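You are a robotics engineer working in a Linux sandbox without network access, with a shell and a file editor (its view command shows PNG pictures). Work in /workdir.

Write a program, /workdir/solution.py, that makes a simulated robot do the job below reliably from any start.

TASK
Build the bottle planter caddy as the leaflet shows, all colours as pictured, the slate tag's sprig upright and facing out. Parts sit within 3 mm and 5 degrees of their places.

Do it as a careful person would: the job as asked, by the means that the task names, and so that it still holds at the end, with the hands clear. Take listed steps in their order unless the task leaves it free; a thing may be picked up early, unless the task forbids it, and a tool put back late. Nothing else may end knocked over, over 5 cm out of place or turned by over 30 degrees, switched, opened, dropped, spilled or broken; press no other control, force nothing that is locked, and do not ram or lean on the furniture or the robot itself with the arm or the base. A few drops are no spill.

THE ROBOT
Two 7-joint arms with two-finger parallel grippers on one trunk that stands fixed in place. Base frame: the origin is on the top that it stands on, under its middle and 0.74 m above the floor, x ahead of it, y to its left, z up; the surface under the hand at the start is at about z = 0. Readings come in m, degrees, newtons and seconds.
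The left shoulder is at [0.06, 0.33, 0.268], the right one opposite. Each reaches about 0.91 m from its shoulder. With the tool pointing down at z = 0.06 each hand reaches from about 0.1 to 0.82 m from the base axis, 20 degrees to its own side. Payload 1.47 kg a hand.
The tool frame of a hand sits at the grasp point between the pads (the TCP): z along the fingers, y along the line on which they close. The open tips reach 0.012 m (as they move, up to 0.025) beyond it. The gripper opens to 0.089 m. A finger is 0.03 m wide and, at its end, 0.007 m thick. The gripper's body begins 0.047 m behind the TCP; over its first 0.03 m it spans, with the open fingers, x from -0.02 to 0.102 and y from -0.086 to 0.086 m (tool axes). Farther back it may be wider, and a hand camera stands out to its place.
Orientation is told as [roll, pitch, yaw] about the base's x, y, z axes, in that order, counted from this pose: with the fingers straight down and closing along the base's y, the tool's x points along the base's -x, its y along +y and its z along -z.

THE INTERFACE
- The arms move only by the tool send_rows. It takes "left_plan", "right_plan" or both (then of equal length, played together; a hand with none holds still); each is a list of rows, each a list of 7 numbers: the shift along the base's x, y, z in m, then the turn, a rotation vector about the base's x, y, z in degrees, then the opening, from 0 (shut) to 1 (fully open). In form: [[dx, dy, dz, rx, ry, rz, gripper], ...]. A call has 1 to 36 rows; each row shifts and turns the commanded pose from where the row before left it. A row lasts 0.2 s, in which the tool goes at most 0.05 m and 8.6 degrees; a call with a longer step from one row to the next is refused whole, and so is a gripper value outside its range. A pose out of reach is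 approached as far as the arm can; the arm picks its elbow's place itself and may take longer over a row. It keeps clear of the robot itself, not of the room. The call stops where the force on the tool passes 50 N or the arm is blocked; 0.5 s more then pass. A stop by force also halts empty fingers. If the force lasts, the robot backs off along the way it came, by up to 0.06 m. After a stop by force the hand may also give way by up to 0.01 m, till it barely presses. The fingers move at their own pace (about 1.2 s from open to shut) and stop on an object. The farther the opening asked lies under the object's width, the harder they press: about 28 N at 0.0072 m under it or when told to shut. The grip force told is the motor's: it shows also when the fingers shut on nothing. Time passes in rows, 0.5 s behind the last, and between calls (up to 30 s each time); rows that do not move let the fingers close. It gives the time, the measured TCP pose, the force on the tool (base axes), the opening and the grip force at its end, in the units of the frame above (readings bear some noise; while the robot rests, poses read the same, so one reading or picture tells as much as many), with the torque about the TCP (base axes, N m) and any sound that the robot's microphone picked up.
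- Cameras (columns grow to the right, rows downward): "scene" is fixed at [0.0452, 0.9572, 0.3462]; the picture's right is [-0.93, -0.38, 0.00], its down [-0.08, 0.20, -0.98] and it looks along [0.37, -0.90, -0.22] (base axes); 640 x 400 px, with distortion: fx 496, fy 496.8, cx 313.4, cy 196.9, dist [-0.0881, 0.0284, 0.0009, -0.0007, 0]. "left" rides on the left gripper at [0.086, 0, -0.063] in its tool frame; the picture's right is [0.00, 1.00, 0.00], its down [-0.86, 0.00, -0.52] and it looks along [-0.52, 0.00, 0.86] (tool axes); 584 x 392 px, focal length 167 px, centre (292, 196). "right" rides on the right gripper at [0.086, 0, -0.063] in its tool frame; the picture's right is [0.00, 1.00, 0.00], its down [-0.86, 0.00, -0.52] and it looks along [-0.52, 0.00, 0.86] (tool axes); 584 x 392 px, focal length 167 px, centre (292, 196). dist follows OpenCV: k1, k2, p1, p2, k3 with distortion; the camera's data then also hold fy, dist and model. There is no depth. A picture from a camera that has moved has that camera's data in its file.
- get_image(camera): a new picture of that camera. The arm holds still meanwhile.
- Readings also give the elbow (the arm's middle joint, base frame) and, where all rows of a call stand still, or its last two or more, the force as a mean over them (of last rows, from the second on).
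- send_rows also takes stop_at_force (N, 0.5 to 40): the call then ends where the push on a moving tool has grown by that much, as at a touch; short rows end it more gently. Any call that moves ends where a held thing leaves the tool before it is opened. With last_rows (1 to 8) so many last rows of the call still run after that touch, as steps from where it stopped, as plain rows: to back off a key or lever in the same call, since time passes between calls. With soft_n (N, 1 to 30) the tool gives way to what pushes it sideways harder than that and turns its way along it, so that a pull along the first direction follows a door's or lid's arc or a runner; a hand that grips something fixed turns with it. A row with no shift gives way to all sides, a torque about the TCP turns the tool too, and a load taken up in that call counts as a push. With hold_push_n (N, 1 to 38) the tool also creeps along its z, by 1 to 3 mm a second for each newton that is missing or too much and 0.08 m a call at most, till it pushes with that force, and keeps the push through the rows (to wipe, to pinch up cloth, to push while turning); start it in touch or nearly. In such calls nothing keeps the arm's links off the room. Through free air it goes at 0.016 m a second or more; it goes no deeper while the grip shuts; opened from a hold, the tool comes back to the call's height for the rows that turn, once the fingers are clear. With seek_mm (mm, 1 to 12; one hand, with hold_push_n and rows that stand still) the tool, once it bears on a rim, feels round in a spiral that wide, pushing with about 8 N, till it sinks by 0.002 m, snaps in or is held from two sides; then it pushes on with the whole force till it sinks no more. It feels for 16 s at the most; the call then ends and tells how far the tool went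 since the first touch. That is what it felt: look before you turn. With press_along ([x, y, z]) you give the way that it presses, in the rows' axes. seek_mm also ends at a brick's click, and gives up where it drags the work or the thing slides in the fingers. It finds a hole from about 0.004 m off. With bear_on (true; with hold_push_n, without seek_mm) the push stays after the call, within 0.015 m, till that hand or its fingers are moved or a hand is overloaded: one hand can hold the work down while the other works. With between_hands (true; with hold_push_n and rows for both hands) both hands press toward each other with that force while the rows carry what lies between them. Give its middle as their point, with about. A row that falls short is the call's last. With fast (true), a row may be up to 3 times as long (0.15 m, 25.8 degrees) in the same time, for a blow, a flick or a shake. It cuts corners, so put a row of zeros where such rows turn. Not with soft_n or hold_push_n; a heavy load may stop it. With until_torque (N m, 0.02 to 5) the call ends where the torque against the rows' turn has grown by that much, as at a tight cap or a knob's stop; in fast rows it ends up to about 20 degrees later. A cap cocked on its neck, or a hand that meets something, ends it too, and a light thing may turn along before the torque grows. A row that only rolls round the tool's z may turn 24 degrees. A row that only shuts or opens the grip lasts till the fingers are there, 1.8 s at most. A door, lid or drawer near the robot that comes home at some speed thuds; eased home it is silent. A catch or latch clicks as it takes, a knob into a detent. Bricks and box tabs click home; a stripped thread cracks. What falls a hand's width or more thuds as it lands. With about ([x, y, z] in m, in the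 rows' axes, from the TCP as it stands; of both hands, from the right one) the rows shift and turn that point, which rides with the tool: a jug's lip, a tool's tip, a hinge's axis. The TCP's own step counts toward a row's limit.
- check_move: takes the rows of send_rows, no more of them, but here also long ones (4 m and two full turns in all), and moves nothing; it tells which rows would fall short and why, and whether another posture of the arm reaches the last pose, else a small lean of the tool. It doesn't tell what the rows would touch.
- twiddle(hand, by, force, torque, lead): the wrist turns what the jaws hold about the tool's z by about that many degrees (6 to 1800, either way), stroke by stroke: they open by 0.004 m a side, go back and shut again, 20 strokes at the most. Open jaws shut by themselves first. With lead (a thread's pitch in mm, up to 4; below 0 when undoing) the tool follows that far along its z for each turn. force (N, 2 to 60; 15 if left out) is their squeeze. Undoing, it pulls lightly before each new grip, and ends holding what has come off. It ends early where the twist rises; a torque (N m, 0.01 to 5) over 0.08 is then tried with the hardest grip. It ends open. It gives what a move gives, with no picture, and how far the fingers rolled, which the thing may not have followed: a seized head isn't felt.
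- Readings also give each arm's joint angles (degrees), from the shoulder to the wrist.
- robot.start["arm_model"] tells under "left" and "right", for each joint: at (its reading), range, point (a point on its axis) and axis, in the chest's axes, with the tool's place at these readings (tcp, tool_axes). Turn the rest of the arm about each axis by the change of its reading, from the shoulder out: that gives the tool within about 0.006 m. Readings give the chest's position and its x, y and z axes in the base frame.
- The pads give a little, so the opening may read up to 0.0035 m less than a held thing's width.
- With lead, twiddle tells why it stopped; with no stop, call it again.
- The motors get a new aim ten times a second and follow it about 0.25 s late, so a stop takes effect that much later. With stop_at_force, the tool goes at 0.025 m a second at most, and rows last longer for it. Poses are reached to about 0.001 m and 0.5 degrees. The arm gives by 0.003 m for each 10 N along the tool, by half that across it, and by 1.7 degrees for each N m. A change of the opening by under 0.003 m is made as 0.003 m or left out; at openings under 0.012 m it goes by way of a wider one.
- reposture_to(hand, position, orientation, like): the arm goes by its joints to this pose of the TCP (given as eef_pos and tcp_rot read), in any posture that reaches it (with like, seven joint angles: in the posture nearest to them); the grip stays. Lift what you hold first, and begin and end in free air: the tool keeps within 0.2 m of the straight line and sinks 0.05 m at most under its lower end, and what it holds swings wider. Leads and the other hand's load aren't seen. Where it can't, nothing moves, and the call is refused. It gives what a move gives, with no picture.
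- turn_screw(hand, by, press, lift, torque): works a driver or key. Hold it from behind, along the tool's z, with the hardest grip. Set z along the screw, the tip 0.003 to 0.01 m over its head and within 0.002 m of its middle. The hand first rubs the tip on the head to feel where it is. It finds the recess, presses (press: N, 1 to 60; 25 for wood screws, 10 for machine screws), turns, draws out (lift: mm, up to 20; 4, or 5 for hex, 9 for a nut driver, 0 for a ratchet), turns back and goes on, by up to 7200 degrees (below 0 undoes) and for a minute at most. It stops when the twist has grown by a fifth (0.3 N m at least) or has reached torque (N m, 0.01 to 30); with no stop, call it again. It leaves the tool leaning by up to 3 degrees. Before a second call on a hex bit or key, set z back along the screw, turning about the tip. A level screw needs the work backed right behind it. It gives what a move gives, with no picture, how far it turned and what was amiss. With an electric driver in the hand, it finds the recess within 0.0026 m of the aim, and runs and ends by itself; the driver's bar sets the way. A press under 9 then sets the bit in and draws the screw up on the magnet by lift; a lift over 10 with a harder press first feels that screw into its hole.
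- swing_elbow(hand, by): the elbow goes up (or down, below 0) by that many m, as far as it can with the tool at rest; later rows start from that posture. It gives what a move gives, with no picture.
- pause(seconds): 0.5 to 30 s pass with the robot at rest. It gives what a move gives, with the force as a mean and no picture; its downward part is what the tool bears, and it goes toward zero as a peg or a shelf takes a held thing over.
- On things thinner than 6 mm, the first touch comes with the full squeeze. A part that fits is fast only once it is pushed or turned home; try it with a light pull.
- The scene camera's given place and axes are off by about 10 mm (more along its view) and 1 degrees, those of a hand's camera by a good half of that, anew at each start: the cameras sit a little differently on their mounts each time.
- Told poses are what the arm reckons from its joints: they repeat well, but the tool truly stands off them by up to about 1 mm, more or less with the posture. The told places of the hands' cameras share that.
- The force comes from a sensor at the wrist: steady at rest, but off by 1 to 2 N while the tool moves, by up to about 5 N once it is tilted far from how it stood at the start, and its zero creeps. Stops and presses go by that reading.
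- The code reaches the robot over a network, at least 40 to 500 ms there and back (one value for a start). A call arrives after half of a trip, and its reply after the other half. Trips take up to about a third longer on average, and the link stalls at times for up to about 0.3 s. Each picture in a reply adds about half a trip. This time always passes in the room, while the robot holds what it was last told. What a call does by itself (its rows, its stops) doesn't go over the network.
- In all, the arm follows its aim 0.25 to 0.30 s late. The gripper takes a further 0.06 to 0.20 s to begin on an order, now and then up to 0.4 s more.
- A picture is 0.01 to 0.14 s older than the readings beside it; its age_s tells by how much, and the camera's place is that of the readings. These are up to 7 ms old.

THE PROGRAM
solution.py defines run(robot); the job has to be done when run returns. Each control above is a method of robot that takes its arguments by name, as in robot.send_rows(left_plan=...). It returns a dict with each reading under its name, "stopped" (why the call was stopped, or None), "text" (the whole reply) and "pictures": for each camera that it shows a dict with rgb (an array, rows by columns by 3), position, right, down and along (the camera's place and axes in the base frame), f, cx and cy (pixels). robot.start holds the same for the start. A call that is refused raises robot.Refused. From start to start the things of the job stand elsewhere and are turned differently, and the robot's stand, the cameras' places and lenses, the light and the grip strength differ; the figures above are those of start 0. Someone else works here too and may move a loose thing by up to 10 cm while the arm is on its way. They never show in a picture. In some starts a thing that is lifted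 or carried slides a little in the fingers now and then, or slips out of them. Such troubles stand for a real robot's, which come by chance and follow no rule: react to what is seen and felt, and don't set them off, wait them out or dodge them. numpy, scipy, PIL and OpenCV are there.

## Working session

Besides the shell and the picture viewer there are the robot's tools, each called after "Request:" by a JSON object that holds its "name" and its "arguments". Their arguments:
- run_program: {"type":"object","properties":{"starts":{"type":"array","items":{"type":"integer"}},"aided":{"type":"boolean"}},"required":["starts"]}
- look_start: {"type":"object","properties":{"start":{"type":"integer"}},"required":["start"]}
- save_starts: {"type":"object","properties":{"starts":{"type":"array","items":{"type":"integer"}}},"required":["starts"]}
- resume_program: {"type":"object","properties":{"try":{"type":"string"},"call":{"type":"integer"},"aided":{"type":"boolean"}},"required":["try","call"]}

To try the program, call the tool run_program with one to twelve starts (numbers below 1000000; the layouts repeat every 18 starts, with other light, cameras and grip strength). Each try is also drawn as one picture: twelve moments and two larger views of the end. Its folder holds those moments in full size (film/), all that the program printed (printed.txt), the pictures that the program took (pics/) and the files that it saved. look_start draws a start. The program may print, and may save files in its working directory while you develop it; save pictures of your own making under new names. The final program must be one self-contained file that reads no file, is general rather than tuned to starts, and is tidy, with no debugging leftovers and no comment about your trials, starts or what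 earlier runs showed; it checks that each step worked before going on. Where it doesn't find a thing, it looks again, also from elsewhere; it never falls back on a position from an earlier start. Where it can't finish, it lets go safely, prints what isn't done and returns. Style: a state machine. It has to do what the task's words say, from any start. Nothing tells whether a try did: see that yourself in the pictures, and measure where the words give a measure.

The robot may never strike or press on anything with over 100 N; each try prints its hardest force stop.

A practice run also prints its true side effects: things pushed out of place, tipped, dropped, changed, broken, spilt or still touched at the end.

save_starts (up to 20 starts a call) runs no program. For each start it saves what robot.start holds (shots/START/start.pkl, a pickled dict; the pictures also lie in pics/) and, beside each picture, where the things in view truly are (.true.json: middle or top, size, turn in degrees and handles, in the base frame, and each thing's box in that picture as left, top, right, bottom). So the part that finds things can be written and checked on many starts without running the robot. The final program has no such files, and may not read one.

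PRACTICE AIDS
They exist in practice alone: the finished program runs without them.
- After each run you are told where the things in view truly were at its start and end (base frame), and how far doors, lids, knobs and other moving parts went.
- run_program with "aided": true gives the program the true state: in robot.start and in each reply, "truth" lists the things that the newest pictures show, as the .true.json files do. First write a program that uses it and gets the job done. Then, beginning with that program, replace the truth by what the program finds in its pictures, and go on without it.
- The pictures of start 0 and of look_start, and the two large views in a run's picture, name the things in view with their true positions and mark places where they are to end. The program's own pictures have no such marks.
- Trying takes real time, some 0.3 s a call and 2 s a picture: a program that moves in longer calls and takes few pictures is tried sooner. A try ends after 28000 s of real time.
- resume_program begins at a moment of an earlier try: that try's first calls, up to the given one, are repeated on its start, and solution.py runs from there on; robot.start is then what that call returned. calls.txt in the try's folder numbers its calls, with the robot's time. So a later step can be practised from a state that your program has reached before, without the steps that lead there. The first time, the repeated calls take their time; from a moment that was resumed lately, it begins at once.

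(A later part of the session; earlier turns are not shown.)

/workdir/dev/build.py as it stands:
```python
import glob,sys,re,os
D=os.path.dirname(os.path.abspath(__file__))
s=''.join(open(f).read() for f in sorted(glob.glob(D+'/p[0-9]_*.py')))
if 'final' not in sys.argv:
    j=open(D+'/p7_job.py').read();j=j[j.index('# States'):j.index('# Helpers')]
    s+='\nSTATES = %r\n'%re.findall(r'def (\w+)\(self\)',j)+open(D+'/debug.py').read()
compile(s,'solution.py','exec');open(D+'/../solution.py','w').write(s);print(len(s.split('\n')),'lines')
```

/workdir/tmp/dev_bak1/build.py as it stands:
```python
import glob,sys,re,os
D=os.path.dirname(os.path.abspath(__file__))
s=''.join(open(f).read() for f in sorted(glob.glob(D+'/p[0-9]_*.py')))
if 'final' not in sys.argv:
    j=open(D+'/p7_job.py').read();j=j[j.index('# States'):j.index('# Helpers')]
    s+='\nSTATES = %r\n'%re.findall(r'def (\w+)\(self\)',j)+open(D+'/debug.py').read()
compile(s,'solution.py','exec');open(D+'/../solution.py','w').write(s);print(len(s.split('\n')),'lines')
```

```bash
cd /workdir/dev; cat p4_scene.py p5_arm.py p6_plan.py
```

```text
# ------------------------------------------------------------------------------ the scene

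BENCH = (-0.03, -0.55), (0.72, 1.0)
BACK_WALL = 0.76
ARM_FOOT_RADIUS = 66 * MM
TALLEST_LOOSE = 85 * MM


class Scene:
    """Everything that the hands must keep clear of: the parts, the arms' feet and a map of the rest."""

    def __init__(self, parts, feet):
        self.parts, self.feet = parts, feet
        self.area = Area((-0.15, -0.75), (0.8, 1.1), 6 * MM)
        self.gaps = np.ones((1, 1, 1), np.float32)

    def known(self, *besides):
        return [part for part in self.parts if part.pose is not None and part not in besides]

    def ceiling(self):
        """The height of the tallest thing that may stand where it is not expected."""
        adrift = [part.top() for part in self.known() if part.seated and self.parts[0].pose is None]
        return max([TALLEST_LOOSE, *adrift])

    def map_the_rest(self, views):
        heights = height_map(views, self.area, self.known())
        for x, y in self.feet:
            heights[np.hypot(self.area.x - x, self.area.y - y) < 0.11] = 0
        heights = np.maximum(heights, ndimage.maximum_filter(heights * (heights > 0.15), 5))
        empty = np.arange(0.5, 75) * self.area.cell > heights[..., None]
        outside, inside = (ndimage.distance_transform_edt(cells) for cells in (empty, ~empty))
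        self.gaps = np.float32(outside - np.maximum(inside - 1.5, 0)) * self.area.cell

    def gap(self, points, *besides):
        """How far each point is from the nearest obstacle, up to 5 cm.

        The map blurs things, so only their cores count as solid.  The table and the arms' feet are
        known exactly, so a gap to them counts fivefold.
        """
        flat = points.reshape(-1, 3)
        gap = ndimage.map_coordinates(self.gaps, (flat - (*self.area.low, 0)).T / self.area.cell, order=1, mode='nearest')
        gap = np.minimum(np.minimum(gap, 0.05), np.minimum(5 * flat[:, 2], BACK_WALL - flat[:, 0]))
        for x, y in self.feet:
            gap = np.minimum(gap, 5 * np.maximum(np.hypot(flat[:, 0] - x, flat[:, 1] - y) - ARM_FOOT_RADIUS, flat[:, 2] - 0.2))
        for part in self.known(*besides):
            corners = apply(part.pose, part.shape.corners)
            near = np.arange(len(flat))
            for axis in (2, 1, 0):
                values = flat[near, axis]
                near = near[(values > corners[:, axis].min() - 0.05) & (values < corners[:, axis].max() + 0.05)]
            gap[near] = np.minimum(gap[near], part.shape.distance(apply(inverse(part.pose), flat[near])) - MM)
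        return gap.reshape(points.shape[:-1])


# -------------------------------------------------------------------------------- the arm

class Trouble(Exception):
    """A step did not go as planned."""


def resample(poses, length, degrees):
    """Evenly spaced poses along a path, without its first pose."""
    poses = np.array(poses)
    rotations = Rotation.from_matrix(poses[:, :3, :3])
    efforts = np.maximum(np.linalg.norm(np.diff(poses[:, :3, 3], axis=0), axis=1) / length,
                         np.degrees((rotations[1:] * rotations[:-1].inv()).magnitude()) / degrees)
    marks = np.r_[0, np.cumsum(efforts + 1e-9)]
    wanted = np.linspace(0, marks[-1], int(np.ceil(marks[-1])) + 1)[1:]
    return stack(Slerp(marks, rotations)(wanted), np.array([np.interp(wanted, marks, axis) for axis in poses[:, :3, 3].T]).T)


class Arm:
    """One arm.  Its stations are polar: radius and azimuth about its foot, height, the tool's
    spin against the azimuth (0 to 360 spans the wrist's range) and two angles of lean."""

    SHORTEST, LONGEST = 0.097, 0.635

    def __init__(self, robot, name):
        self.robot, self.name, self.side = robot, name, 1 if name == 'left' else -1
        self.shoulder = np.add(robot.start['arm_model'][name]['point'][0], robot.start['chest position'])
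        self.camera = Camera()
        self.opening = FULL_OPENING
        self.refused = []
        self.read(robot.start)

    def read(self, reply):
        self.pose = shift(*reply[f'{self.name}_eef_pos']) @ turn('xyz', reply[f'{self.name}_tcp_rot']) @ TOOL_DOWN
        self.width = reply[f'{self.name}_grip_width']
        self.force = np.array(reply[f'{self.name}_ft_force'])
        self.joints = np.array(reply[f'{self.name}_joint angles'])

    # Geometry

    def stations(self, poses, spin_near=180):
        offset = poses[:, :2, 3] - self.shoulder[:2]
        azimuth = np.degrees(np.arctan2(offset[:, 1], offset[:, 0]))
        local = Rotation.from_rotvec(np.outer(-azimuth, UP), degrees=True).as_matrix() @ (poses @ TOOL_DOWN)[:, :3, :3]
        lean = unit(np.cross(UP, local[:, :, 2])) * angle_between(UP, local[:, :, 2])[:, None]
        spun = Rotation.from_rotvec(-lean, degrees=True).as_matrix() @ local
        spin = (np.degrees(np.arctan2(spun[:, 1, 0], spun[:, 0, 0])) - spin_near + 180) % 360 + spin_near - 180
        return np.c_[np.linalg.norm(offset, axis=1), azimuth, poses[:, 2, 3], spin, lean[:, :2]]

    def poses(self, stations):
        radius, azimuth, height, spin, *lean = np.array(stations, float).T
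        swing, tilt, roll = (Rotation.from_rotvec(vectors, degrees=True) for vectors in
                             (np.outer(azimuth, UP), np.c_[lean[0], lean[1], 0 * spin], np.outer(spin, UP)))
        return stack(swing * tilt * roll, swing.apply(np.c_[radius, 0 * radius, height]) + (*self.shoulder[:2], 0)) @ TOOL_DOWN

    @property
    def station(self):
        return self.stations(self.pose[None], 180 + self.side * self.joints[6])[0]

    def wrists(self, poses):
        """Where the wrist's middle lies for these tool poses, with the elbow upright."""
        along = poses[:, :3, 2]
        flange = poses[:, :3, 3] - 0.247 * along
        inward = unit((self.shoulder - poses[:, :3, 3]) * (1, 1, 0))
        return flange + 0.076 * unit(inward - along * np.sum(inward * along, 1, keepdims=True))

    def within_reach(self, poses):
        """The poses, drawn in toward the shoulder where the arm is too short for them."""
        offset = self.wrists(poses) - self.shoulder
        excess = np.hypot(offset[:, 0], offset[:, 1]) - np.sqrt(np.maximum(self.LONGEST ** 2 - offset[:, 2] ** 2, 0))
        drawn = poses.copy()
        drawn[:, :3, 3] -= np.maximum(excess, 0)[:, None] * unit(offset * (1, 1, 0))
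        return drawn

    def sweep(self, start, end):
        """Closely spaced poses between two stations."""
        span = np.abs(np.subtract(end, start))
        count = int(max(span / (0.015, 2.5, 0.015, 6, 4, 4))) + 2
        return self.within_reach(self.poses(np.linspace(start, end, count)))

    # Motion

    def rows(self, poses):
        steps = [difference(before, after) for before, after in zip([self.pose, *poses], poses)]
        return [[*map(float, np.r_[step[:3], np.degrees(step[3:])]), float(self.opening / FULL_OPENING)] for step in steps]

    def can_follow(self, legs):
        """Asks the robot whether it could follow these legs from where it is.  Remembers where not."""
        poses = np.concatenate([resample(leg, 0.15, 35) for leg in legs])[:36]
        rows = np.array(self.rows(poses))
        allowed = (np.cumsum(np.linalg.norm(rows[:, :3], axis=1)) < 3.9) & (np.cumsum(np.linalg.norm(rows[:, 3:6], axis=1)) < 700)
        text = self.robot.check_move(**{f'{self.name}_plan': rows[allowed].tolist()})['text']
        short = re.search(r'short: rows? (\d+)', text)
        if short:
            self.refused.append(poses[int(short.group(1)) - 1])
        return not short

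    def send(self, path, step, **options):
        """Follows a path from the present pose.  Returns why the robot stopped, if it did."""
        rows = self.rows(resample([self.pose, *path], step, 7))
        for first in range(0, len(rows), 36):
            reply = self.robot.send_rows(**{f'{self.name}_plan': rows[first:first + 36]}, **options)
            self.read(reply)
            if reply['stopped']:
                return reply['stopped']
        return None

    def move(self, path, step=40 * MM, **options):
        """Follows a path to its end."""
        stopped = self.send(path, step, **options)
        miss = difference(self.pose, path[-1])
        if stopped or np.linalg.norm(miss[:3]) > 6 * MM or np.linalg.norm(miss[3:]) > np.radians(3):
            self.refused.append(path[-1])
            raise Trouble(f'the {self.name} hand did not arrive ({stopped or "out of reach"})')

    def follow(self, legs, step=40 * MM):
        for leg in legs:
            self.move(leg, step)
            self.straighten()

    def swing_to(self, station):
        self.follow([self.sweep(self.station, station)])

    def straighten(self):
        """Brings the elbow back into the arm's upright plane, in steps so small that the tool hardly stirs."""
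        for _ in range(8):
            if abs(self.joints[2]) < 18:
                break
            x, y, _ = self.wrists(self.pose[None])[0] - self.shoulder
            like = self.joints.copy()
            like[[0, 2]] += np.clip(np.array([-self.side * np.degrees(np.arctan2(y, x)), 0]) - like[[0, 2]], -25, 25)
            orientation = Rotation.from_matrix((self.pose @ TOOL_DOWN)[:3, :3]).as_euler('xyz', degrees=True)
            try:
                self.read(self.robot.reposture_to(hand=self.name, position=self.pose[:3, 3].tolist(),
                                                  orientation=orientation.tolist(), like=like.tolist()))
            except self.robot.Refused:
                break

    def settle(self, goal, point=np.eye(4), tolerance=0.35 * MM):
        """Corrects the pose, short of any touch, until a point that rides with the tool is where the goal puts it."""
        for _ in range(4):
            miss = difference(self.pose @ point, goal @ point)
            if np.linalg.norm(miss[:2]) < tolerance and abs(miss[2]) < 1.5 * MM and np.linalg.norm(miss[3:]) < np.radians(0.4):
                break
            overshoot = 0.35 * miss[:3] * (np.linalg.norm(miss[:2]) < 1.2 * MM)
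            if self.send([shift(*-overshoot) @ goal], 4 * MM, stop_at_force=5):
                break

    def press(self, force):
        """Pushes straight down for a while, and gives way to the sides."""
        self.read(self.robot.send_rows(**{f'{self.name}_plan': self.rows([self.pose] * 12)},
                                       hold_push_n=force, press_along=[0, 0, -1], soft_n=1))

    def open_to(self, opening):
        self.opening = float(np.clip(opening, 0, FULL_OPENING))
        self.send([self.pose], MM)

    def look(self):
        picture = self.robot.get_image(camera=self.name)['pictures'][self.name]
        return View(self.camera, picture, self.pose, self.width)


# ------------------------------------------------------------------------------- planning

BITE = 10 * MM
RELEASE_PLAY = 9 * MM
TRAVEL_GAP = 22 * MM
AWKWARD = 8


class Grip:
    """A way to hold a part: the tool's pose in the part's frame and the fingers' opening before they shut."""

    def __init__(self, hold, lean, play):
        self.tool = hold.frame @ turn('y', lean) @ TOOL_DOWN @ shift(0, 0, BITE - tip_reach(hold.width))
        self.width, self.opening = hold.width, min(hold.width + 2 * play, FULL_OPENING)
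        self.cost = hold.cost + 0.5 * (play < 5 * MM)


@functools.lru_cache(maxsize=None)
def grips(kind):
    """The grips at which only the pads touch the part."""
    every = [Grip(hold, lean, play) for hold in kind.holds for lean in hold.leans for play in (8 * MM, 3.5 * MM)]
    return [grip for grip in every if kind.shape.distance(apply(grip.tool, BODY_SKIN)).min() > 8 * MM]


def pose_costs(scene, arm, tools, opening, *besides):
    """How awkward each tool pose is for the arm; infinite where it is out of reach or not clear."""
    stations, wrists = arm.stations(tools), arm.wrists(tools)
    lean, stretch = np.hypot(*stations[:, 4:].T), np.linalg.norm(wrists - arm.shoulder, axis=1)
    to_other = np.hypot(tools[:, 0, 3] - arm.shoulder[0], tools[:, 1, 3] + arm.shoulder[1])
    possible = ((lean < 55) & (np.abs(tools[:, 2, 1]) < 0.6) & (np.abs(stations[:, 1]) < 130)
                & (stretch > arm.SHORTEST) & (stretch < arm.LONGEST) & (to_other > 0.2))
    gaps = np.zeros((len(tools), 1))
    if possible.any():
        found = scene.gap(apply(tools[possible], hand_skin(opening)), *besides)
        gaps = np.zeros((len(tools), found.shape[1]))
        gaps[possible] = found
    least = np.minimum(gaps.min(1), scene.gap(wrists, *besides) - 0.03)
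    excesses = (lean / 30, (np.abs(stations[:, 3] - 180) - 140) / 35, (stretch - 0.58) / 0.05, (0.2 - stretch) / 0.05,
                (0.32 - to_other) / 0.1, (15 * MM - least) / (7 * MM))
    costs = np.sum(np.maximum(excesses, 0) ** 2, axis=0) + 10 * np.mean(np.maximum(1 - gaps / 0.03, 0), axis=1)
    costs += np.sum(np.maximum(1 - gaps / (5 * MM), 0), axis=1)
    for refused in arm.refused:
        apart = (np.sum((tools[:, :2, 3] - refused[:2, 3]) ** 2, axis=1) / 0.08 ** 2
                 + np.sum((tools[:, :3, :3] - refused[:3, :3]) ** 2, axis=(1, 2)) / 0.3)
        costs += 2 * np.exp(-apart) + 8 * np.exp(-25 * apart)
    return np.where(possible & (least >= 0), costs, np.inf)


class Transfer:
    """One way to bring a part to its goal: the arm, the grip, and which twins of the part are taken and set down."""

    def __init__(self, cost, arm, grip, taken, placed):
        self.cost, self.arm, self.grip, self.taken, self.placed = cost, arm, grip, taken, placed


def transfers(scene, arms, part, start, goal):
    """The best transfer for each arm and grip, cheapest first."""
    found, twins = [], part.kind.twins
    for arm, grip in itertools.product(arms, grips(part.kind)):
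        picks, places = start @ twins @ grip.tool, goal @ twins @ grip.tool
        if max(picks[:, 2, 2].min(), places[:, 2, 2].min()) > -0.57:
            continue
        pick_costs = pose_costs(scene, arm, picks, grip.opening, part) + 20 * (picks[:, 2, 1] * part.kind.round) ** 2
        if np.isinf(pick_costs).all():
            continue
        pick_spins, place_spins = arm.stations(picks)[:, 3], arm.stations(places)[:, 3]
        costs = ((pick_costs + np.abs(pick_spins - arm.station[3]) / 500)[:, None] + np.abs(pick_spins[:, None] - place_spins) / 500
                 + pose_costs(scene, arm, places, grip.width + RELEASE_PLAY, part))
        taken, placed = np.unravel_index(costs.argmin(), costs.shape)
        if np.isfinite(costs.min()):
            found.append(Transfer(costs.min() + grip.cost + 0.5 * (arm is not arms[0]), arm, grip, twins[taken], twins[placed]))
    return sorted(found, key=lambda transfer: transfer.cost)


def route(scene, arm, start, goal, skin, *besides):
    """The lowest clear way between two stations, as legs up, across and down; None if there is none."""
    lowest = max(start[2], goal[2])
    for height, inward in itertools.product(np.arange(lowest, max(lowest + 0.01, 0.46), 0.02), (False, True)):
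        corners = np.array([start, start, (start + goal) / 2, goal, goal])
        corners[1:4, 2] = height
        corners[2, 0] = 0.33 if inward else corners[2, 0]
        up, first, second, down = (arm.sweep(a, b) for a, b in zip(corners, corners[1:]))
        across = np.concatenate([first, second])
        points = apply(across, skin)
        if (points[..., 2].min() > scene.ceiling() + 10 * MM and scene.gap(points, *besides).min() > TRAVEL_GAP
                and scene.gap(arm.wrists(across), *besides).min() > 0.049
                and all(scene.gap(apply(leg, skin), *besides).min() > -3 * MM for leg in (up[1:], down[:-1]))):
            return [leg for leg in (up, across, down) if np.ptp(leg, axis=0).max() > MM]
    return None


def halfway_place(scene, arms, part, goal):
    """A vacant place at which to stand the part and take it anew, when no one grip serves; None if there is none."""
    places = [other.origin for other in scene.parts[1:] if other.origin is not None
              and (other.kind is part.kind or part.kind.round and other.kind.round and abs(other.origin[2, 3]) < 4 * MM)]
    options = [(np.inf, None)]
    for place in places:
        if misfit(part, part.pose, place) > 10 * MM and not any(overlap(part, place, other) for other in scene.known(part)):
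            legs = [transfers(scene, arms, part, *ends) for ends in ((part.pose, place), (place, goal))]
            options.append((legs[0][0].cost + legs[1][0].cost if all(legs) else np.inf, place))
    return min(options, key=lambda option: option[0])[1]


def better_place_for_base(scene, arms, parts):
    """A place near by to which to slide the base, if the tag or the handle can hardly be fitted where it lies."""
    base = parts[0]

    def outlook(frame):
        future = copy.copy(scene)
        future.parts = [copy.copy(part) for part in parts]
        future.parts[0].pose, costs = frame, [0]
        for part in future.parts[1:]:
            if part.kind in (TAG, HANDLE) and part.pose is not None:
                costs.append(min([option.cost for option in transfers(future, arms, part, part.pose, frame @ part.seat)] + [30]))
            part.pose = frame @ part.seat
        return sum(costs)

    present = outlook(base.pose)
    if present < AWKWARD:
        return None
    upper = base.shape.skin[base.shape.skin[:, 2] > BASE_FLOOR]
    options = [(present - 2, None)]
    for (x, y), yaw in itertools.product([(0, 0), *circle(0, 0, 0, 45 * MM, 12)[:, :2]], (0, -14, 14, -27, 27)):
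        frame = base.pose @ shift(x, y, 0) @ turn('z', yaw)
        if scene.gap(apply(frame, upper), base).min() > 10 * MM:
            options.append((outlook(frame) + abs(yaw) / 25, frame))
    return min(options, key=lambda option: option[0])[1]
```

```bash
cd /workdir/dev; cat p7_job.py; cat debug.py; cat sl.sh final.py
```

```text
# -------------------------------------------------------------------------------- the job

SURVEY_HEIGHT = 0.35
SURVEY_ARCS = {'left': ((0.27, -60, 100, 7), (0.52, 90, -50, 11)), 'right': ((0.27, -40, 70, 6), (0.52, 60, -15, 7))}
SEARCHES = ((0.2, 0.23, (60, 180, 300)), (0.4, 0.33, (240, 120)))
FOLDED, PARKED = 0.29, 0.42
SLIDES = np.arange(0, 22, 3) * MM
PECKS = np.array([(0, 0), (1, 0), (-1, 0), (0, 1), (0, -1), (1, 1), (-1, -1), (1, -1), (-1, 1),
                  (2, 0), (-2, 0), (0, 2), (0, -2)]) * 1.1 * MM
MOST_TRIES, MOST_TROUBLES = 8, 30


class Job:
    """The state machine.  Each state is a method that returns the next state, or None at the end."""

    def __init__(self, robot):
        self.robot = robot
        self.arms = [Arm(robot, 'left'), Arm(robot, 'right')]
        self.parts = leaflet_parts()
        self.base = self.part = self.parts[0]
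        self.scene = Scene(self.parts, [arm.shoulder[:2] for arm in self.arms])
        self.transfer = None
        self.source = None      # where the part in hand was taken from
        self.gripped = None     # its pose in the tool frame when it was taken
        self.held = None        # and its pose there now
        self.setbacks = 0       # the troubles since it was taken

    def run(self):
        state, troubles = self.survey, 0
        while state:
            try:
                state = state()
            except (Trouble, self.robot.Refused) as trouble:
                print(f'{self.part.name}: {trouble}')
                troubles += 1
                state = None if state == self.finish else self.recover if troubles < MOST_TROUBLES else self.finish
        missing = [part.name for part in self.parts if not part.seated]
        print(f'Not done: {", ".join(missing)}.' if missing else 'The caddy is built.')

    # States

    def survey(self):
        """Looks over the whole bench, calibrates the cameras, and finds the parts and the obstacles.

        The tag stands in the tightest spot, so its surroundings are looked at from all sides.
        """
        for arm in self.arms:
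            arm.move([lifted(arm.pose, max(SURVEY_HEIGHT - arm.pose[2, 3], MM))])
        self.park(self.arms[1])
        views = self.look_over_bench()
        for arm in self.arms:
            own = [view for view in views if view.camera is arm.camera]
            balance_colour(arm.camera, own)
            calibrate_on_features(arm.camera, own)
        locate([self.base], views, Area(*BENCH), [])
        if self.base.pose is None:
            self.base.tries += 4
            raise Trouble('not found')
        self.calibrate_on_base(best_views(views, self.base.middle(), 16))
        locate(self.parts[1:], views, Area(*BENCH), [self.base])
        for part in self.scene.known():
            if part.kind is TAG:
                part.pose = part.pose @ turn('z', 180 * (part.pose[0, 1] < 0))
                views += self.look_round(self.nearest_arm(part.middle()), part.middle(), 0.33, range(30, 360, 60))
            part.origin = part.pose if part.pose[2, 2] > 0.99 else None
        self.scene.map_the_rest(views)
        return self.lay_base

    def lay_base(self):
        """Looks at the base from near by, and has it moved if it lies where the job can't be done."""
        for arm in self.arms[:]:
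            if np.linalg.norm(self.base.middle() - arm.shoulder) < 0.7:
                self.calibrate_on_base(self.look_round(arm, self.base.middle(), 0.14, (45, 135, 225, 315)))
        self.base.waypoint = better_place_for_base(self.scene, self.arms, self.parts)
        self.base.seated = self.base.waypoint is None
        return self.choose

    def choose(self):
        """Takes the next of the leaflet's steps."""
        self.part = next((part for part in self.parts if not part.seated), self.part)
        if self.part.seated or self.part.tries >= MOST_TRIES:
            return self.finish
        return self.search if self.base.pose is None or self.part.pose is None else self.plan

    def search(self):
        """Looks for the base or the part: round where it was, from farther off, then over the whole bench."""
        part = self.base if self.base.pose is None else self.part
        others = [other for other in self.scene.known(*self.load) if not (other.seated and part is self.base)]
        views = []
        for reach, height, spins in SEARCHES if part.last_seen is not None else ():
            centre = apply(part.last_seen, part.shape.middle[None])[0]
            views += self.look_round(self.arm if self.load else self.nearest_arm(centre), centre, height, spins)
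            if part is not self.base and confirmed(part, self.goal(), views):
                part.pose, part.seated = self.goal(), True
                return self.choose
            locate([part], views, Area(centre[:2] - reach - part.shape.size, centre[:2] + reach + part.shape.size), others)
            if part.pose is not None:
                break
        if part.pose is None and not self.load:
            locate([part], self.look_over_bench(), Area(*BENCH), others)
        if part.pose is None:
            self.part.tries += 3
            raise Trouble(f'the {part.name} is not to be found')
        if part is self.base:
            self.move_work(part.last_seen, part.pose)
        return self.carry if self.load else self.lay_base if self.part is self.base else self.choose

    def plan(self):
        """Chooses an arm and a grip with which the robot can fetch the part and set it down."""
        part = self.part
        for _ in range(12):
            options = transfers(self.scene, self.arms, part, part.pose, self.goal())
            if not options:
                break
            self.transfer = options[0]
            self.use(self.transfer.arm)
            if all(self.arm.can_follow(legs) for legs in self.rehearsals()):
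                return self.approach
        if part is self.base:
            part.seated = True
            return self.choose
        part.tries += 1
        part.waypoint = halfway_place(self.scene, self.arms, part, self.goal()) if part.waypoint is None else None
        raise Trouble('no one grip serves to fetch it and set it down')

    def approach(self):
        """Hovers over the part and makes sure that it is still where it was."""
        part, arm = self.part, self.arm
        arm.opening = FULL_OPENING
        self.travel(self.hover(self.pick_pose()))
        view = arm.look()
        frame, merit = measure(part, part.pose, [view], self.scene.known(part), reach=4)
        print('  seen', part.name, round(merit, 2), round(part.merit, 2), np.round(difference(part.pose, frame)[:3] * 1000, 1))
        if merit < 0.35 * part.merit:
            part.lose()
            raise Trouble('it is not where it was')
        expected, part.pose = part.pose, turn_to_sprig(frame, view) if part.kind is TAG else frame
        if misfit(part, part.pose, expected) > 8 * MM:
            part.tries += 1
            return self.choose
        return self.grip

    def grip(self):
        """Lowers the open fingers round the part, feeling for anything in the way, and shuts them."""
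        part, arm, grip = self.part, self.arm, self.transfer.grip
        part.tries += 1
        pick = self.pick_pose()
        lead = shift(*0.03 * unit(UP - pick[2, 1] * pick[:3, 1])) @ pick
        arm.opening = grip.opening
        arm.move([lifted(lead, max(arm.pose[2, 3] - lead[2, 3] - 0.01, 0))], 5 * MM)
        if arm.send([lead, pick], 4 * MM, stop_at_force=5) and arm.pose[2, 3] > pick[2, 3] + 3 * MM:
            arm.refused.append(pick)
            raise Trouble('the fingers met something on their way down')
        arm.settle(pick, tolerance=0.7 * MM)
        arm.open_to(grip.width - 12 * MM)
        if not self.holding():
            raise Trouble(f'the fingers shut to {arm.width:.3f} m')
        self.source, self.setbacks = part.pose, 0
        held = inverse(arm.pose) @ part.pose @ self.transfer.taken
        if part is self.base:
            self.held = held
            return self.slide_base
        held[1, 3] -= apply(held, part.shape.middle[None] * (1, 1, 0))[0, 1]
        frame = fit(part.shape, arm.pose @ held, [arm.look()], (2, 0.4, 2, 0.3, 1.5, 0.3), 4 * MM, about=arm.pose)[0]
        self.held = self.gripped = inverse(arm.pose) @ frame
        self.rise()
        return self.carry

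    def slide_base(self):
        """Slides the base over the bench, held by the wood between two of its pockets."""
        arm, base = self.arm, self.base
        arm.send([base.waypoint @ inverse(self.held)], 4 * MM, stop_at_force=25)
        base.pose, base.seated = arm.pose @ self.held, True
        self.let_go()
        self.calibrate_on_base(self.look_round(arm, base.middle(), 0.14, (90, 180, 270)))
        return self.choose

    def carry(self):
        """Brings the part over its place, and looks at how it lies in the fingers and where the base is."""
        part, arm = self.part, self.arm
        for _ in range(8):
            places = self.goal() @ part.kind.twins @ inverse(self.held)
            costs = pose_costs(self.scene, arm, places, self.transfer.grip.width + RELEASE_PLAY, part)
            costs += np.abs(arm.stations(places)[:, 3] - arm.station[3]) / 500
            if np.isinf(costs.min()):
                break
            self.transfer.placed = part.kind.twins[costs.argmin()]
            over = self.hover(self.place_pose(), part.kind.depth)
            if arm.can_follow(self.way_to(over) + [[over, self.place_pose()]]):
                self.travel(over)
                if not self.sight() and part.waypoint is None:
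                    aside = self.base.pose[:3, 1] * np.sign((arm.shoulder - over[:3, 3]) @ self.base.pose[:3, 1])
                    self.travel(shift(*0.06 * aside + 0.02 * UP) @ over)
                    self.sight()
                    self.travel(over)
                return self.seat
        raise Trouble('no way to set it down as it is held')

    def seat(self):
        """Lowers the part into its place by touch.  Where it lands on the rim, tries again a little to one side."""
        part, arm, depth = self.part, self.arm, self.part.kind.depth
        arm.settle(lifted(self.place_pose(), self.height()), self.held, tolerance=1.5 * MM)
        if arm.send([lifted(self.place_pose(), depth + 6 * MM)], 4 * MM, stop_at_force=4):
            arm.move([lifted(arm.pose, 6 * MM)], 3 * MM)
        for along, across in PECKS:
            self.sight()
            closing = arm.pose[:3, 1]
            place = shift(*along * np.cross(closing, UP) + across * closing) @ self.place_pose()
            arm.settle(lifted(place, self.height()), self.held)
            arm.send([lifted(place, -3 * MM)], MM, stop_at_force=3)
            self.check_hold()
            if self.height() < depth - 3 * MM:
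                arm.press(4)
            self.check_hold()
            self.measure_load(arm.look())
            print('  seated?', round(misfit(part, part.pose, self.goal()) * 1000, 1), round(self.height() * 1000, 1))
            if misfit(part, part.pose, self.goal()) < depth / 2:
                return self.release
            arm.move([lifted(arm.pose, max(depth - self.height(), 0) + 5 * MM)], 3 * MM)
        raise Trouble('it does not go in')

    def release(self):
        """Lets go and draws back."""
        part, next_state = self.part, self.verify if self.part.waypoint is None else self.choose
        part.pose, part.waypoint = self.goal() @ self.transfer.placed, None
        self.let_go()
        return next_state

    def verify(self):
        """Checks that the part sits in its place."""
        part = self.part
        if not confirmed(part, part.pose, [self.arm.look()]):
            part.lose()
            raise Trouble('it does not seem to sit in its place')
        part.seated = True
        return self.choose

    def recover(self):
        """Draws the hand back after any trouble.  With the part still in hand it tries again, then puts it back."""
        if self.load and self.part is not self.base and self.holding() and self.setbacks < 5:
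            self.setbacks += 1
            if self.setbacks > 2:
                self.part.waypoint = self.source
            self.rise()
            return self.search if self.base.pose is None else self.carry
        if self.load:
            self.put_down()
        self.let_go()
        return self.choose if self.base.merit or self.base.tries >= MOST_TRIES else self.survey

    def finish(self):
        """Leaves the hands empty and clear of the work."""
        if self.load:
            self.put_down()
            self.let_go()
        self.park(self.arm)

    # Helpers

    @property
    def arm(self):
        """The arm at work.  The other one is parked."""
        return self.arms[0]

    @property
    def load(self):
        return () if self.held is None else (self.part,)

    def use(self, arm):
        if arm is not self.arm:
            self.park(self.arm)
            self.arms.reverse()
            arm.swing_to((FOLDED, *arm.station[1:]))

    def nearest_arm(self, point):
        return min(self.arms, key=lambda arm: np.linalg.norm(point - arm.shoulder) + 0.1 * (arm is not self.arm))

    def park(self, arm):
        """Swings the folded arm to its own side, then stretches it so that its elbow leaves the middle free."""
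        station = np.array([FOLDED, 85 * arm.side, 0.38, 180, 0, 0])
        legs = route(self.scene, arm, arm.station, station, hand_skin(arm.opening))
        if legs is not None:
            arm.follow(legs)
            arm.swing_to((PARKED, *station[1:]))

    def skin(self):
        """Points on the hand and its load, in the tool frame."""
        if self.held is None:
            return hand_skin(FULL_OPENING)
        return np.vstack([hand_skin(self.transfer.grip.opening), apply(self.held, self.part.shape.skin)])

    def way_to(self, tool):
        legs = route(self.scene, self.arm, self.arm.station, self.arm.stations(tool[None])[0], self.skin(), *self.load)
        if legs is None:
            self.arm.refused.append(tool)
            raise Trouble('no clear way')
        return legs

    def travel(self, tool):
        self.arm.follow(self.way_to(tool), 40 * MM if self.held is None else 30 * MM)
        self.check_hold()

    def hover(self, tool, least=0.0):
        """The pose over this one at which the hand and its load are above all that stands near."""
        points = apply(tool, self.skin())
        start = max(least + 15 * MM, self.scene.ceiling() + 15 * MM - points[:, 2].min())
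        for height in start + np.arange(0, 0.25, 5 * MM):
            if self.scene.gap(points + height * UP, *self.load).min() > 12 * MM and (
                    self.held is not None or points[:, 2].min() + height > self.part.top() + 25 * MM):
                break
        return self.arm.within_reach(lifted(tool, height)[None])[0]

    def rise(self):
        """Lifts the load clear of its place."""
        self.arm.move([self.hover(self.arm.pose, self.part.kind.depth)], 10 * MM)
        self.check_hold()

    def put_down(self):
        """Lowers whatever the hand still holds till it touches, and gives the part up as lost."""
        if self.holding():
            self.arm.send([lifted(self.arm.pose, -self.arm.pose[2, 3])], 4 * MM, stop_at_force=4)
        self.part.pose = self.arm.pose @ self.held
        self.part.lose()

    def let_go(self):
        """Opens the fingers a little and lifts them above the part."""
        arm = self.arm
        if self.transfer and arm.opening < self.transfer.grip.width:
            arm.open_to(self.transfer.grip.width + RELEASE_PLAY)
        self.held = None
        points = apply(arm.pose, hand_skin(arm.opening))
        top = max(TALLEST_LOOSE, self.part.top() if self.part.pose is not None else 0)
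        arm.move(arm.within_reach(lifted(arm.pose, max(top + 0.03 - points[:, 2].min(), 0.01))[None]), 10 * MM)
        arm.opening = FULL_OPENING

    def holding(self):
        return -6 * MM < self.arm.width - self.transfer.grip.width < 4 * MM

    def check_hold(self):
        if self.held is not None:
            self.part.pose = self.arm.pose @ self.held
            if not self.holding():
                raise Trouble('it has left the fingers')

    def goal(self):
        """Where the present part is to go."""
        if self.part.waypoint is not None:
            return self.part.waypoint
        if self.part.kind is HANDLE:
            left, right = (apply(part.pose, BOARD_SHOULDER * UP[None])[0] for part in self.parts if part.kind is BOARD)
            return shift(*(left + right) / 2) @ turn('z', np.degrees(np.arctan2(*(right - left)[1::-1])))
        return self.base.pose @ self.part.seat

    def pick_pose(self):
        return self.part.pose @ self.transfer.taken @ self.transfer.grip.tool

    def place_pose(self):
        return self.goal() @ self.transfer.placed @ inverse(self.held)

    def height(self):
        """How far the load is above its place."""
        return self.arm.pose[2, 3] - self.place_pose()[2, 3]

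    def rehearsals(self):
        """Rough ways from where the hand is to where it will take the part, and to where it will leave it."""
        for tool in (self.pick_pose(), self.goal() @ self.transfer.placed @ self.transfer.grip.tool):
            end = self.arm.stations(tool[None])[0]
            end[2] = max(self.arm.station[2], end[2] + 0.09)
            across = self.arm.sweep(self.arm.station, end)
            yield [across, [across[-1], tool]]

    def look_over_bench(self):
        views = []
        for arm in self.arms[:]:
            self.use(arm)
            for radius, first, last, count in SURVEY_ARCS[arm.name]:
                way = 1 if last > first else -1
                for i, azimuth in enumerate(np.linspace(first, last, count)):
                    spin = 180 - 90 * way + (-30, 0, 30, 0)[i % 4]
                    self.travel(arm.poses([(radius, azimuth, SURVEY_HEIGHT, spin, -10 * way * (i % 2), 8 - 8 * (i % 3))])[0])
                    views.append(arm.look())
        return views

    def look_round(self, arm, point, height, spins):
        """Pictures from above a point, with the camera on different sides of it."""
        self.use(arm)
        radius, azimuth = arm.stations(shift(*point)[None] @ TOOL_DOWN)[0, :2]
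        views = []
        for spin in spins if arm.station[3] < 180 else spins[::-1]:
            tools = arm.within_reach(arm.poses([(max(radius, 0.24), azimuth, z, spin, 0, 0) for z in np.arange(height, 0.46, 0.02)]))
            points = apply(tools, self.skin())
            clear = (self.scene.gap(points, *self.load).min(1) > TRAVEL_GAP) & (points[..., 2].min(1) > self.scene.ceiling() + 15 * MM)
            if clear.any():
                self.travel(tools[clear.argmax()])
                views.append(arm.look())
                views[-1].load = [copy.copy(part) for part in self.load]
        return views

    def calibrate_on_base(self, views):
        cameras = [arm.camera for arm in self.arms if any(view.camera is arm.camera for view in views)]
        self.base.pose = fit(BASE.shape, self.base.pose, views, (10, 10, 0.2, 0.05, 0.05, 5),
                             blockers=self.scene.known(self.base), cameras=cameras)[0]

    def move_work(self, before, after):
        """Notes a new pose of the base, and of what stands in it."""
        for part in self.scene.known(self.base):
            if part.seated:
                part.pose = after @ inverse(before) @ part.pose
        self.base.pose, self.base.seated = after, True

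    def measure_load(self, view):
        """Measures how far the part has slid down between the fingers.  In a funnel that does not matter."""
        part, tool = self.part, self.arm.pose
        if not part.kind.funnel:
            spread = (1.5, 0.4, 2, 0.3, 4 if part.kind is HANDLE else 1.5, 0.3)
            starts = [lifted(tool @ self.gripped, -slide) for slide in SLIDES] + [tool @ self.held]
            frames, supports = zip(*[fit(part.shape, start, [view], spread, 3 * MM, about=tool) for start in starts])
            best = np.argmax(np.nan_to_num(supports) - 4 * np.array([np.linalg.norm((frame - starts[-1])[:3, 3]) for frame in frames]))
            print('  held', part.name, np.int32(np.nan_to_num(supports) * 100), best, np.round(difference(self.gripped, inverse(tool) @ frames[best]) * ([1000] * 3 + [57.3] * 3), 1))
            self.held = inverse(tool) @ frames[best]
        part.pose = tool @ self.held

    def measure_work(self, view):
        """Measures the base and the boards in it.  Tells whether the picture shows enough of them."""
        view.load = [copy.copy(part) for part in self.load]
        frame, support = fit(BASE.shape, self.base.pose, [view], (3, 3, 0.3, 0.05, 0.05, 1), 4 * MM, self.scene.known(self.base, *self.load))
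        print('  base', round(support, 2), np.round(difference(self.base.pose, frame) * ([1000] * 3 + [57.3] * 3), 1))
        if np.isnan(support):
            return False
        if support < 0.35:
            self.base.lose()
            raise Trouble('the base has moved')
        self.move_work(self.base.pose, frame)
        for board in self.parts:
            if board.kind is BOARD and board.seated and self.part.kind is HANDLE:
                frame, support = fit(board.shape, board.pose, [view], (0.3, 0.3, 0.3, 0.5, 0.5, 0.5), 3 * MM, about=board.pose)
                print('  board', round(support, 2), np.round((apply(frame, BOARD_SHOULDER * UP[None]) - apply(board.pose, BOARD_SHOULDER * UP[None]))[0] * 1000, 1))
                board.pose = frame if support > 0.4 else board.pose
        return True

    def sight(self):
        """Measures the load and the work in one picture.  Tells whether the work shows in it."""
        view = self.arm.look()
        self.measure_load(view)
        return self.part.waypoint is None and self.measure_work(view)


def run(robot):
    Job(robot).run()




# ---- development hooks (not part of the final program)
import pickle, time
np.set_printoptions(precision=1, suppress=True, linewidth=200)
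LOG = {'views': [], 'truth': {}, 'events': []}
_T0 = time.time()
_out = open('log.txt', 'w')
_print = print
def print(*a):
    _out.write(' '.join(map(str, a)) + '\n'); _out.flush()
    if not str(a[0]).startswith(' '): _print(*a)
class Spy:
    def __init__(s, robot):
        s.r, s.start, s.Refused, s.n, s.t, s.job = robot, robot.start, robot.Refused, 0, 0, None
    def __getattr__(s, name):
        def call(**k):
            r = getattr(s.r, name)(**k); s.n += 1; s.t = r.get('t', s.t)
            if name == 'send_rows':
                h = 'left' if 'left_plan' in k else 'right'; rows = np.array(k[h + '_plan'])
                print('    #%d t%.0f %s n%d d%s r%s g%.0f %s-> p%s w%.1f F%s j%s %s' % (s.n, s.t, h[0], len(rows), rows[:, :3].sum(0) * 1e3, rows[:, 3:6].sum(0), rows[-1, 6] * 89,
                      'F%g ' % k['stop_at_force'] if 'stop_at_force' in k else 'press ' if 'soft_n' in k else '', np.array(r[h + '_eef_pos']) * 1e3, r[h + '_grip_width'] * 1e3, np.array(r[h + '_ft_force']), np.int32(r[h + '_joint angles']), (r['stopped'] or '').replace('the force on the tool changed by as much as was asked', 'touch')[:90]))
                extra = [l for l in r['text'].split('\n') if 'reach' in l or 'sound' in l or 'heard' in l]
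                if extra: print('    !!', extra)
            elif name == 'check_move':
                print('    #%d check %s' % (s.n, r['text'][:20] + re.sub(r'^[^(]*', '', r['text'])[:200]))
            elif name == 'get_image':
                s.truth = r.get('truth')
            else:
                h = k['hand']; print('    #%d %s %s -> p%s j%s %s' % (s.n, name, h[0], np.array(r[h + '_eef_pos']) * 1e3, np.int32(r[h + '_joint angles']), r['stopped'] or ''))
            return r
        return call
_look = Arm.look
def look(self):
    v = _look(self); job = self.robot.job
    LOG['views'].append(dict(n=self.robot.n, hand=self.name, jpg=cv2.imencode('.png', v.rgb)[1], told=v.told, lens=v.lens, tool=v.tool, width=v.width, error=self.camera.error.copy(), cast=self.camera.cast,
                             poses=[p.pose for p in job.parts], seated=[p.seated for p in job.parts], merits=[p.merit for p in job.parts], held=job.held, part=job.parts.index(job.part), state=job.now, truth=self.robot.truth))
    print('    #%d view %d' % (self.robot.n, len(LOG['views']) - 1))
    return v
Arm.look = look
def _wrap(name):
    f = getattr(Job, name)
    def g(self):
        self.now = name
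        print(' [%s] %s t%.0f real%.0f' % (name, self.part.name, self.robot.t, time.time() - _T0))
        r = f(self)
        if name == 'plan' and self.transfer:
            t = self.transfer; print('  option', t.arm.name, round(t.cost, 1), 'open', t.grip.opening, t.arm.stations(np.array([self.pick_pose(), self.goal() @ t.placed @ t.grip.tool])).dot(np.diag([1e3, 1, 1e3, 1, 1, 1])).round().tolist())
        if name in ('survey', 'lay_base'):
            print('  cams', [difference(np.eye(4), a.camera.error) * ([1e3] * 3 + [57.3] * 3) for a in sorted(self.arms, key=lambda a: a.name)])
        if name == 'survey':
            LOG['gaps'] = np.float16(self.scene.gaps[:, :, :60])
            for p in self.parts: print('  found', p.name, None if p.pose is None else p.middle() * 1e3, round(p.merit, 2))
        return r
    setattr(Job, name, g)
for _n in STATES: _wrap(_n)
def run(robot):
    spy = Spy(robot); job = spy.job = Job(spy); job.now = ''
    LOG['start'] = {k: v for k, v in robot.start.items() if k != 'pictures'}
    try:
        job.run()
    finally:
        import resource
        print('sim', spy.t, 'MB', resource.getrusage(0).ru_maxrss // 1024, 'cpu', round(time.process_time()), 'real', round(time.time() - _T0), 'views', len(LOG['views']))
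        pickle.dump(LOG, open('log.pkl', 'wb'))
#!/bin/bash
# sl.sh RUN 'start regex' N : compact log excerpt
awk -v pat="$2" '$0 ~ pat {f=1} f' /workdir/runs/$1/log.txt | head -${3:-40} | sed -E 's/ r\[[^]]*\]//; s/ +/ /g; s/\[ /[/g; s/stopped in row [0-9]+ \((left|right) hand\): //; s/ real[0-9]+//' | if [ -z "$4" ]; then sed -E 's/ j\[[^]]*\]//'; else cat; fi | cut -c1-${W:-170}
"""final.py RUNPREFIX: last true error (mm) and tilt of each seated part, from the aided logs"""
from showlog import *
import os
np.set_printoptions(precision=1,suppress=True,linewidth=200)
def tname(p):
    w=p.name.split();return {'base':'caddy base','cup':w[0]+' bottle cup','neck':w[0]+' bottle neck','succulent':p.name,'tag':'engraved slate tag','board':'end board','handle':'handle bar'}[w[-1]]
def true_of(d,p,near):
    c=[x for x in d['truth'] or [] if x['name']==tname(p)]
    return min(c,key=lambda x:np.linalg.norm(x['centre']-near)) if c else None
if __name__=='__main__':
  for f in sorted(glob.glob(f'/workdir/runs/{sys.argv[1]}*/log.pkl')):
    L=pickle.load(open(f,'rb'));out=[]
    for k in range(1,14):
        for d in L['views'][::-1]:
            P=mkparts(d);p=P[k]
            if not p.seated and not(d['state']=='release' and d['part']==k): continue
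            m=apply(P[0].pose@p.seat,p.shape.middle[None])[0];x=true_of(d,p,m)
            if x and np.linalg.norm(x['centre']-m)<.1:
                out.append('%s%.1f/%d'%(p.kind.name[0],1e3*np.linalg.norm((x['centre']-m)[:2]),x['tilt']));break
    print(f.split('/')[-2],' '.join(out))
```

```bash
cd /workdir/dev; python3 build.py
```

```text
1669 lines
```

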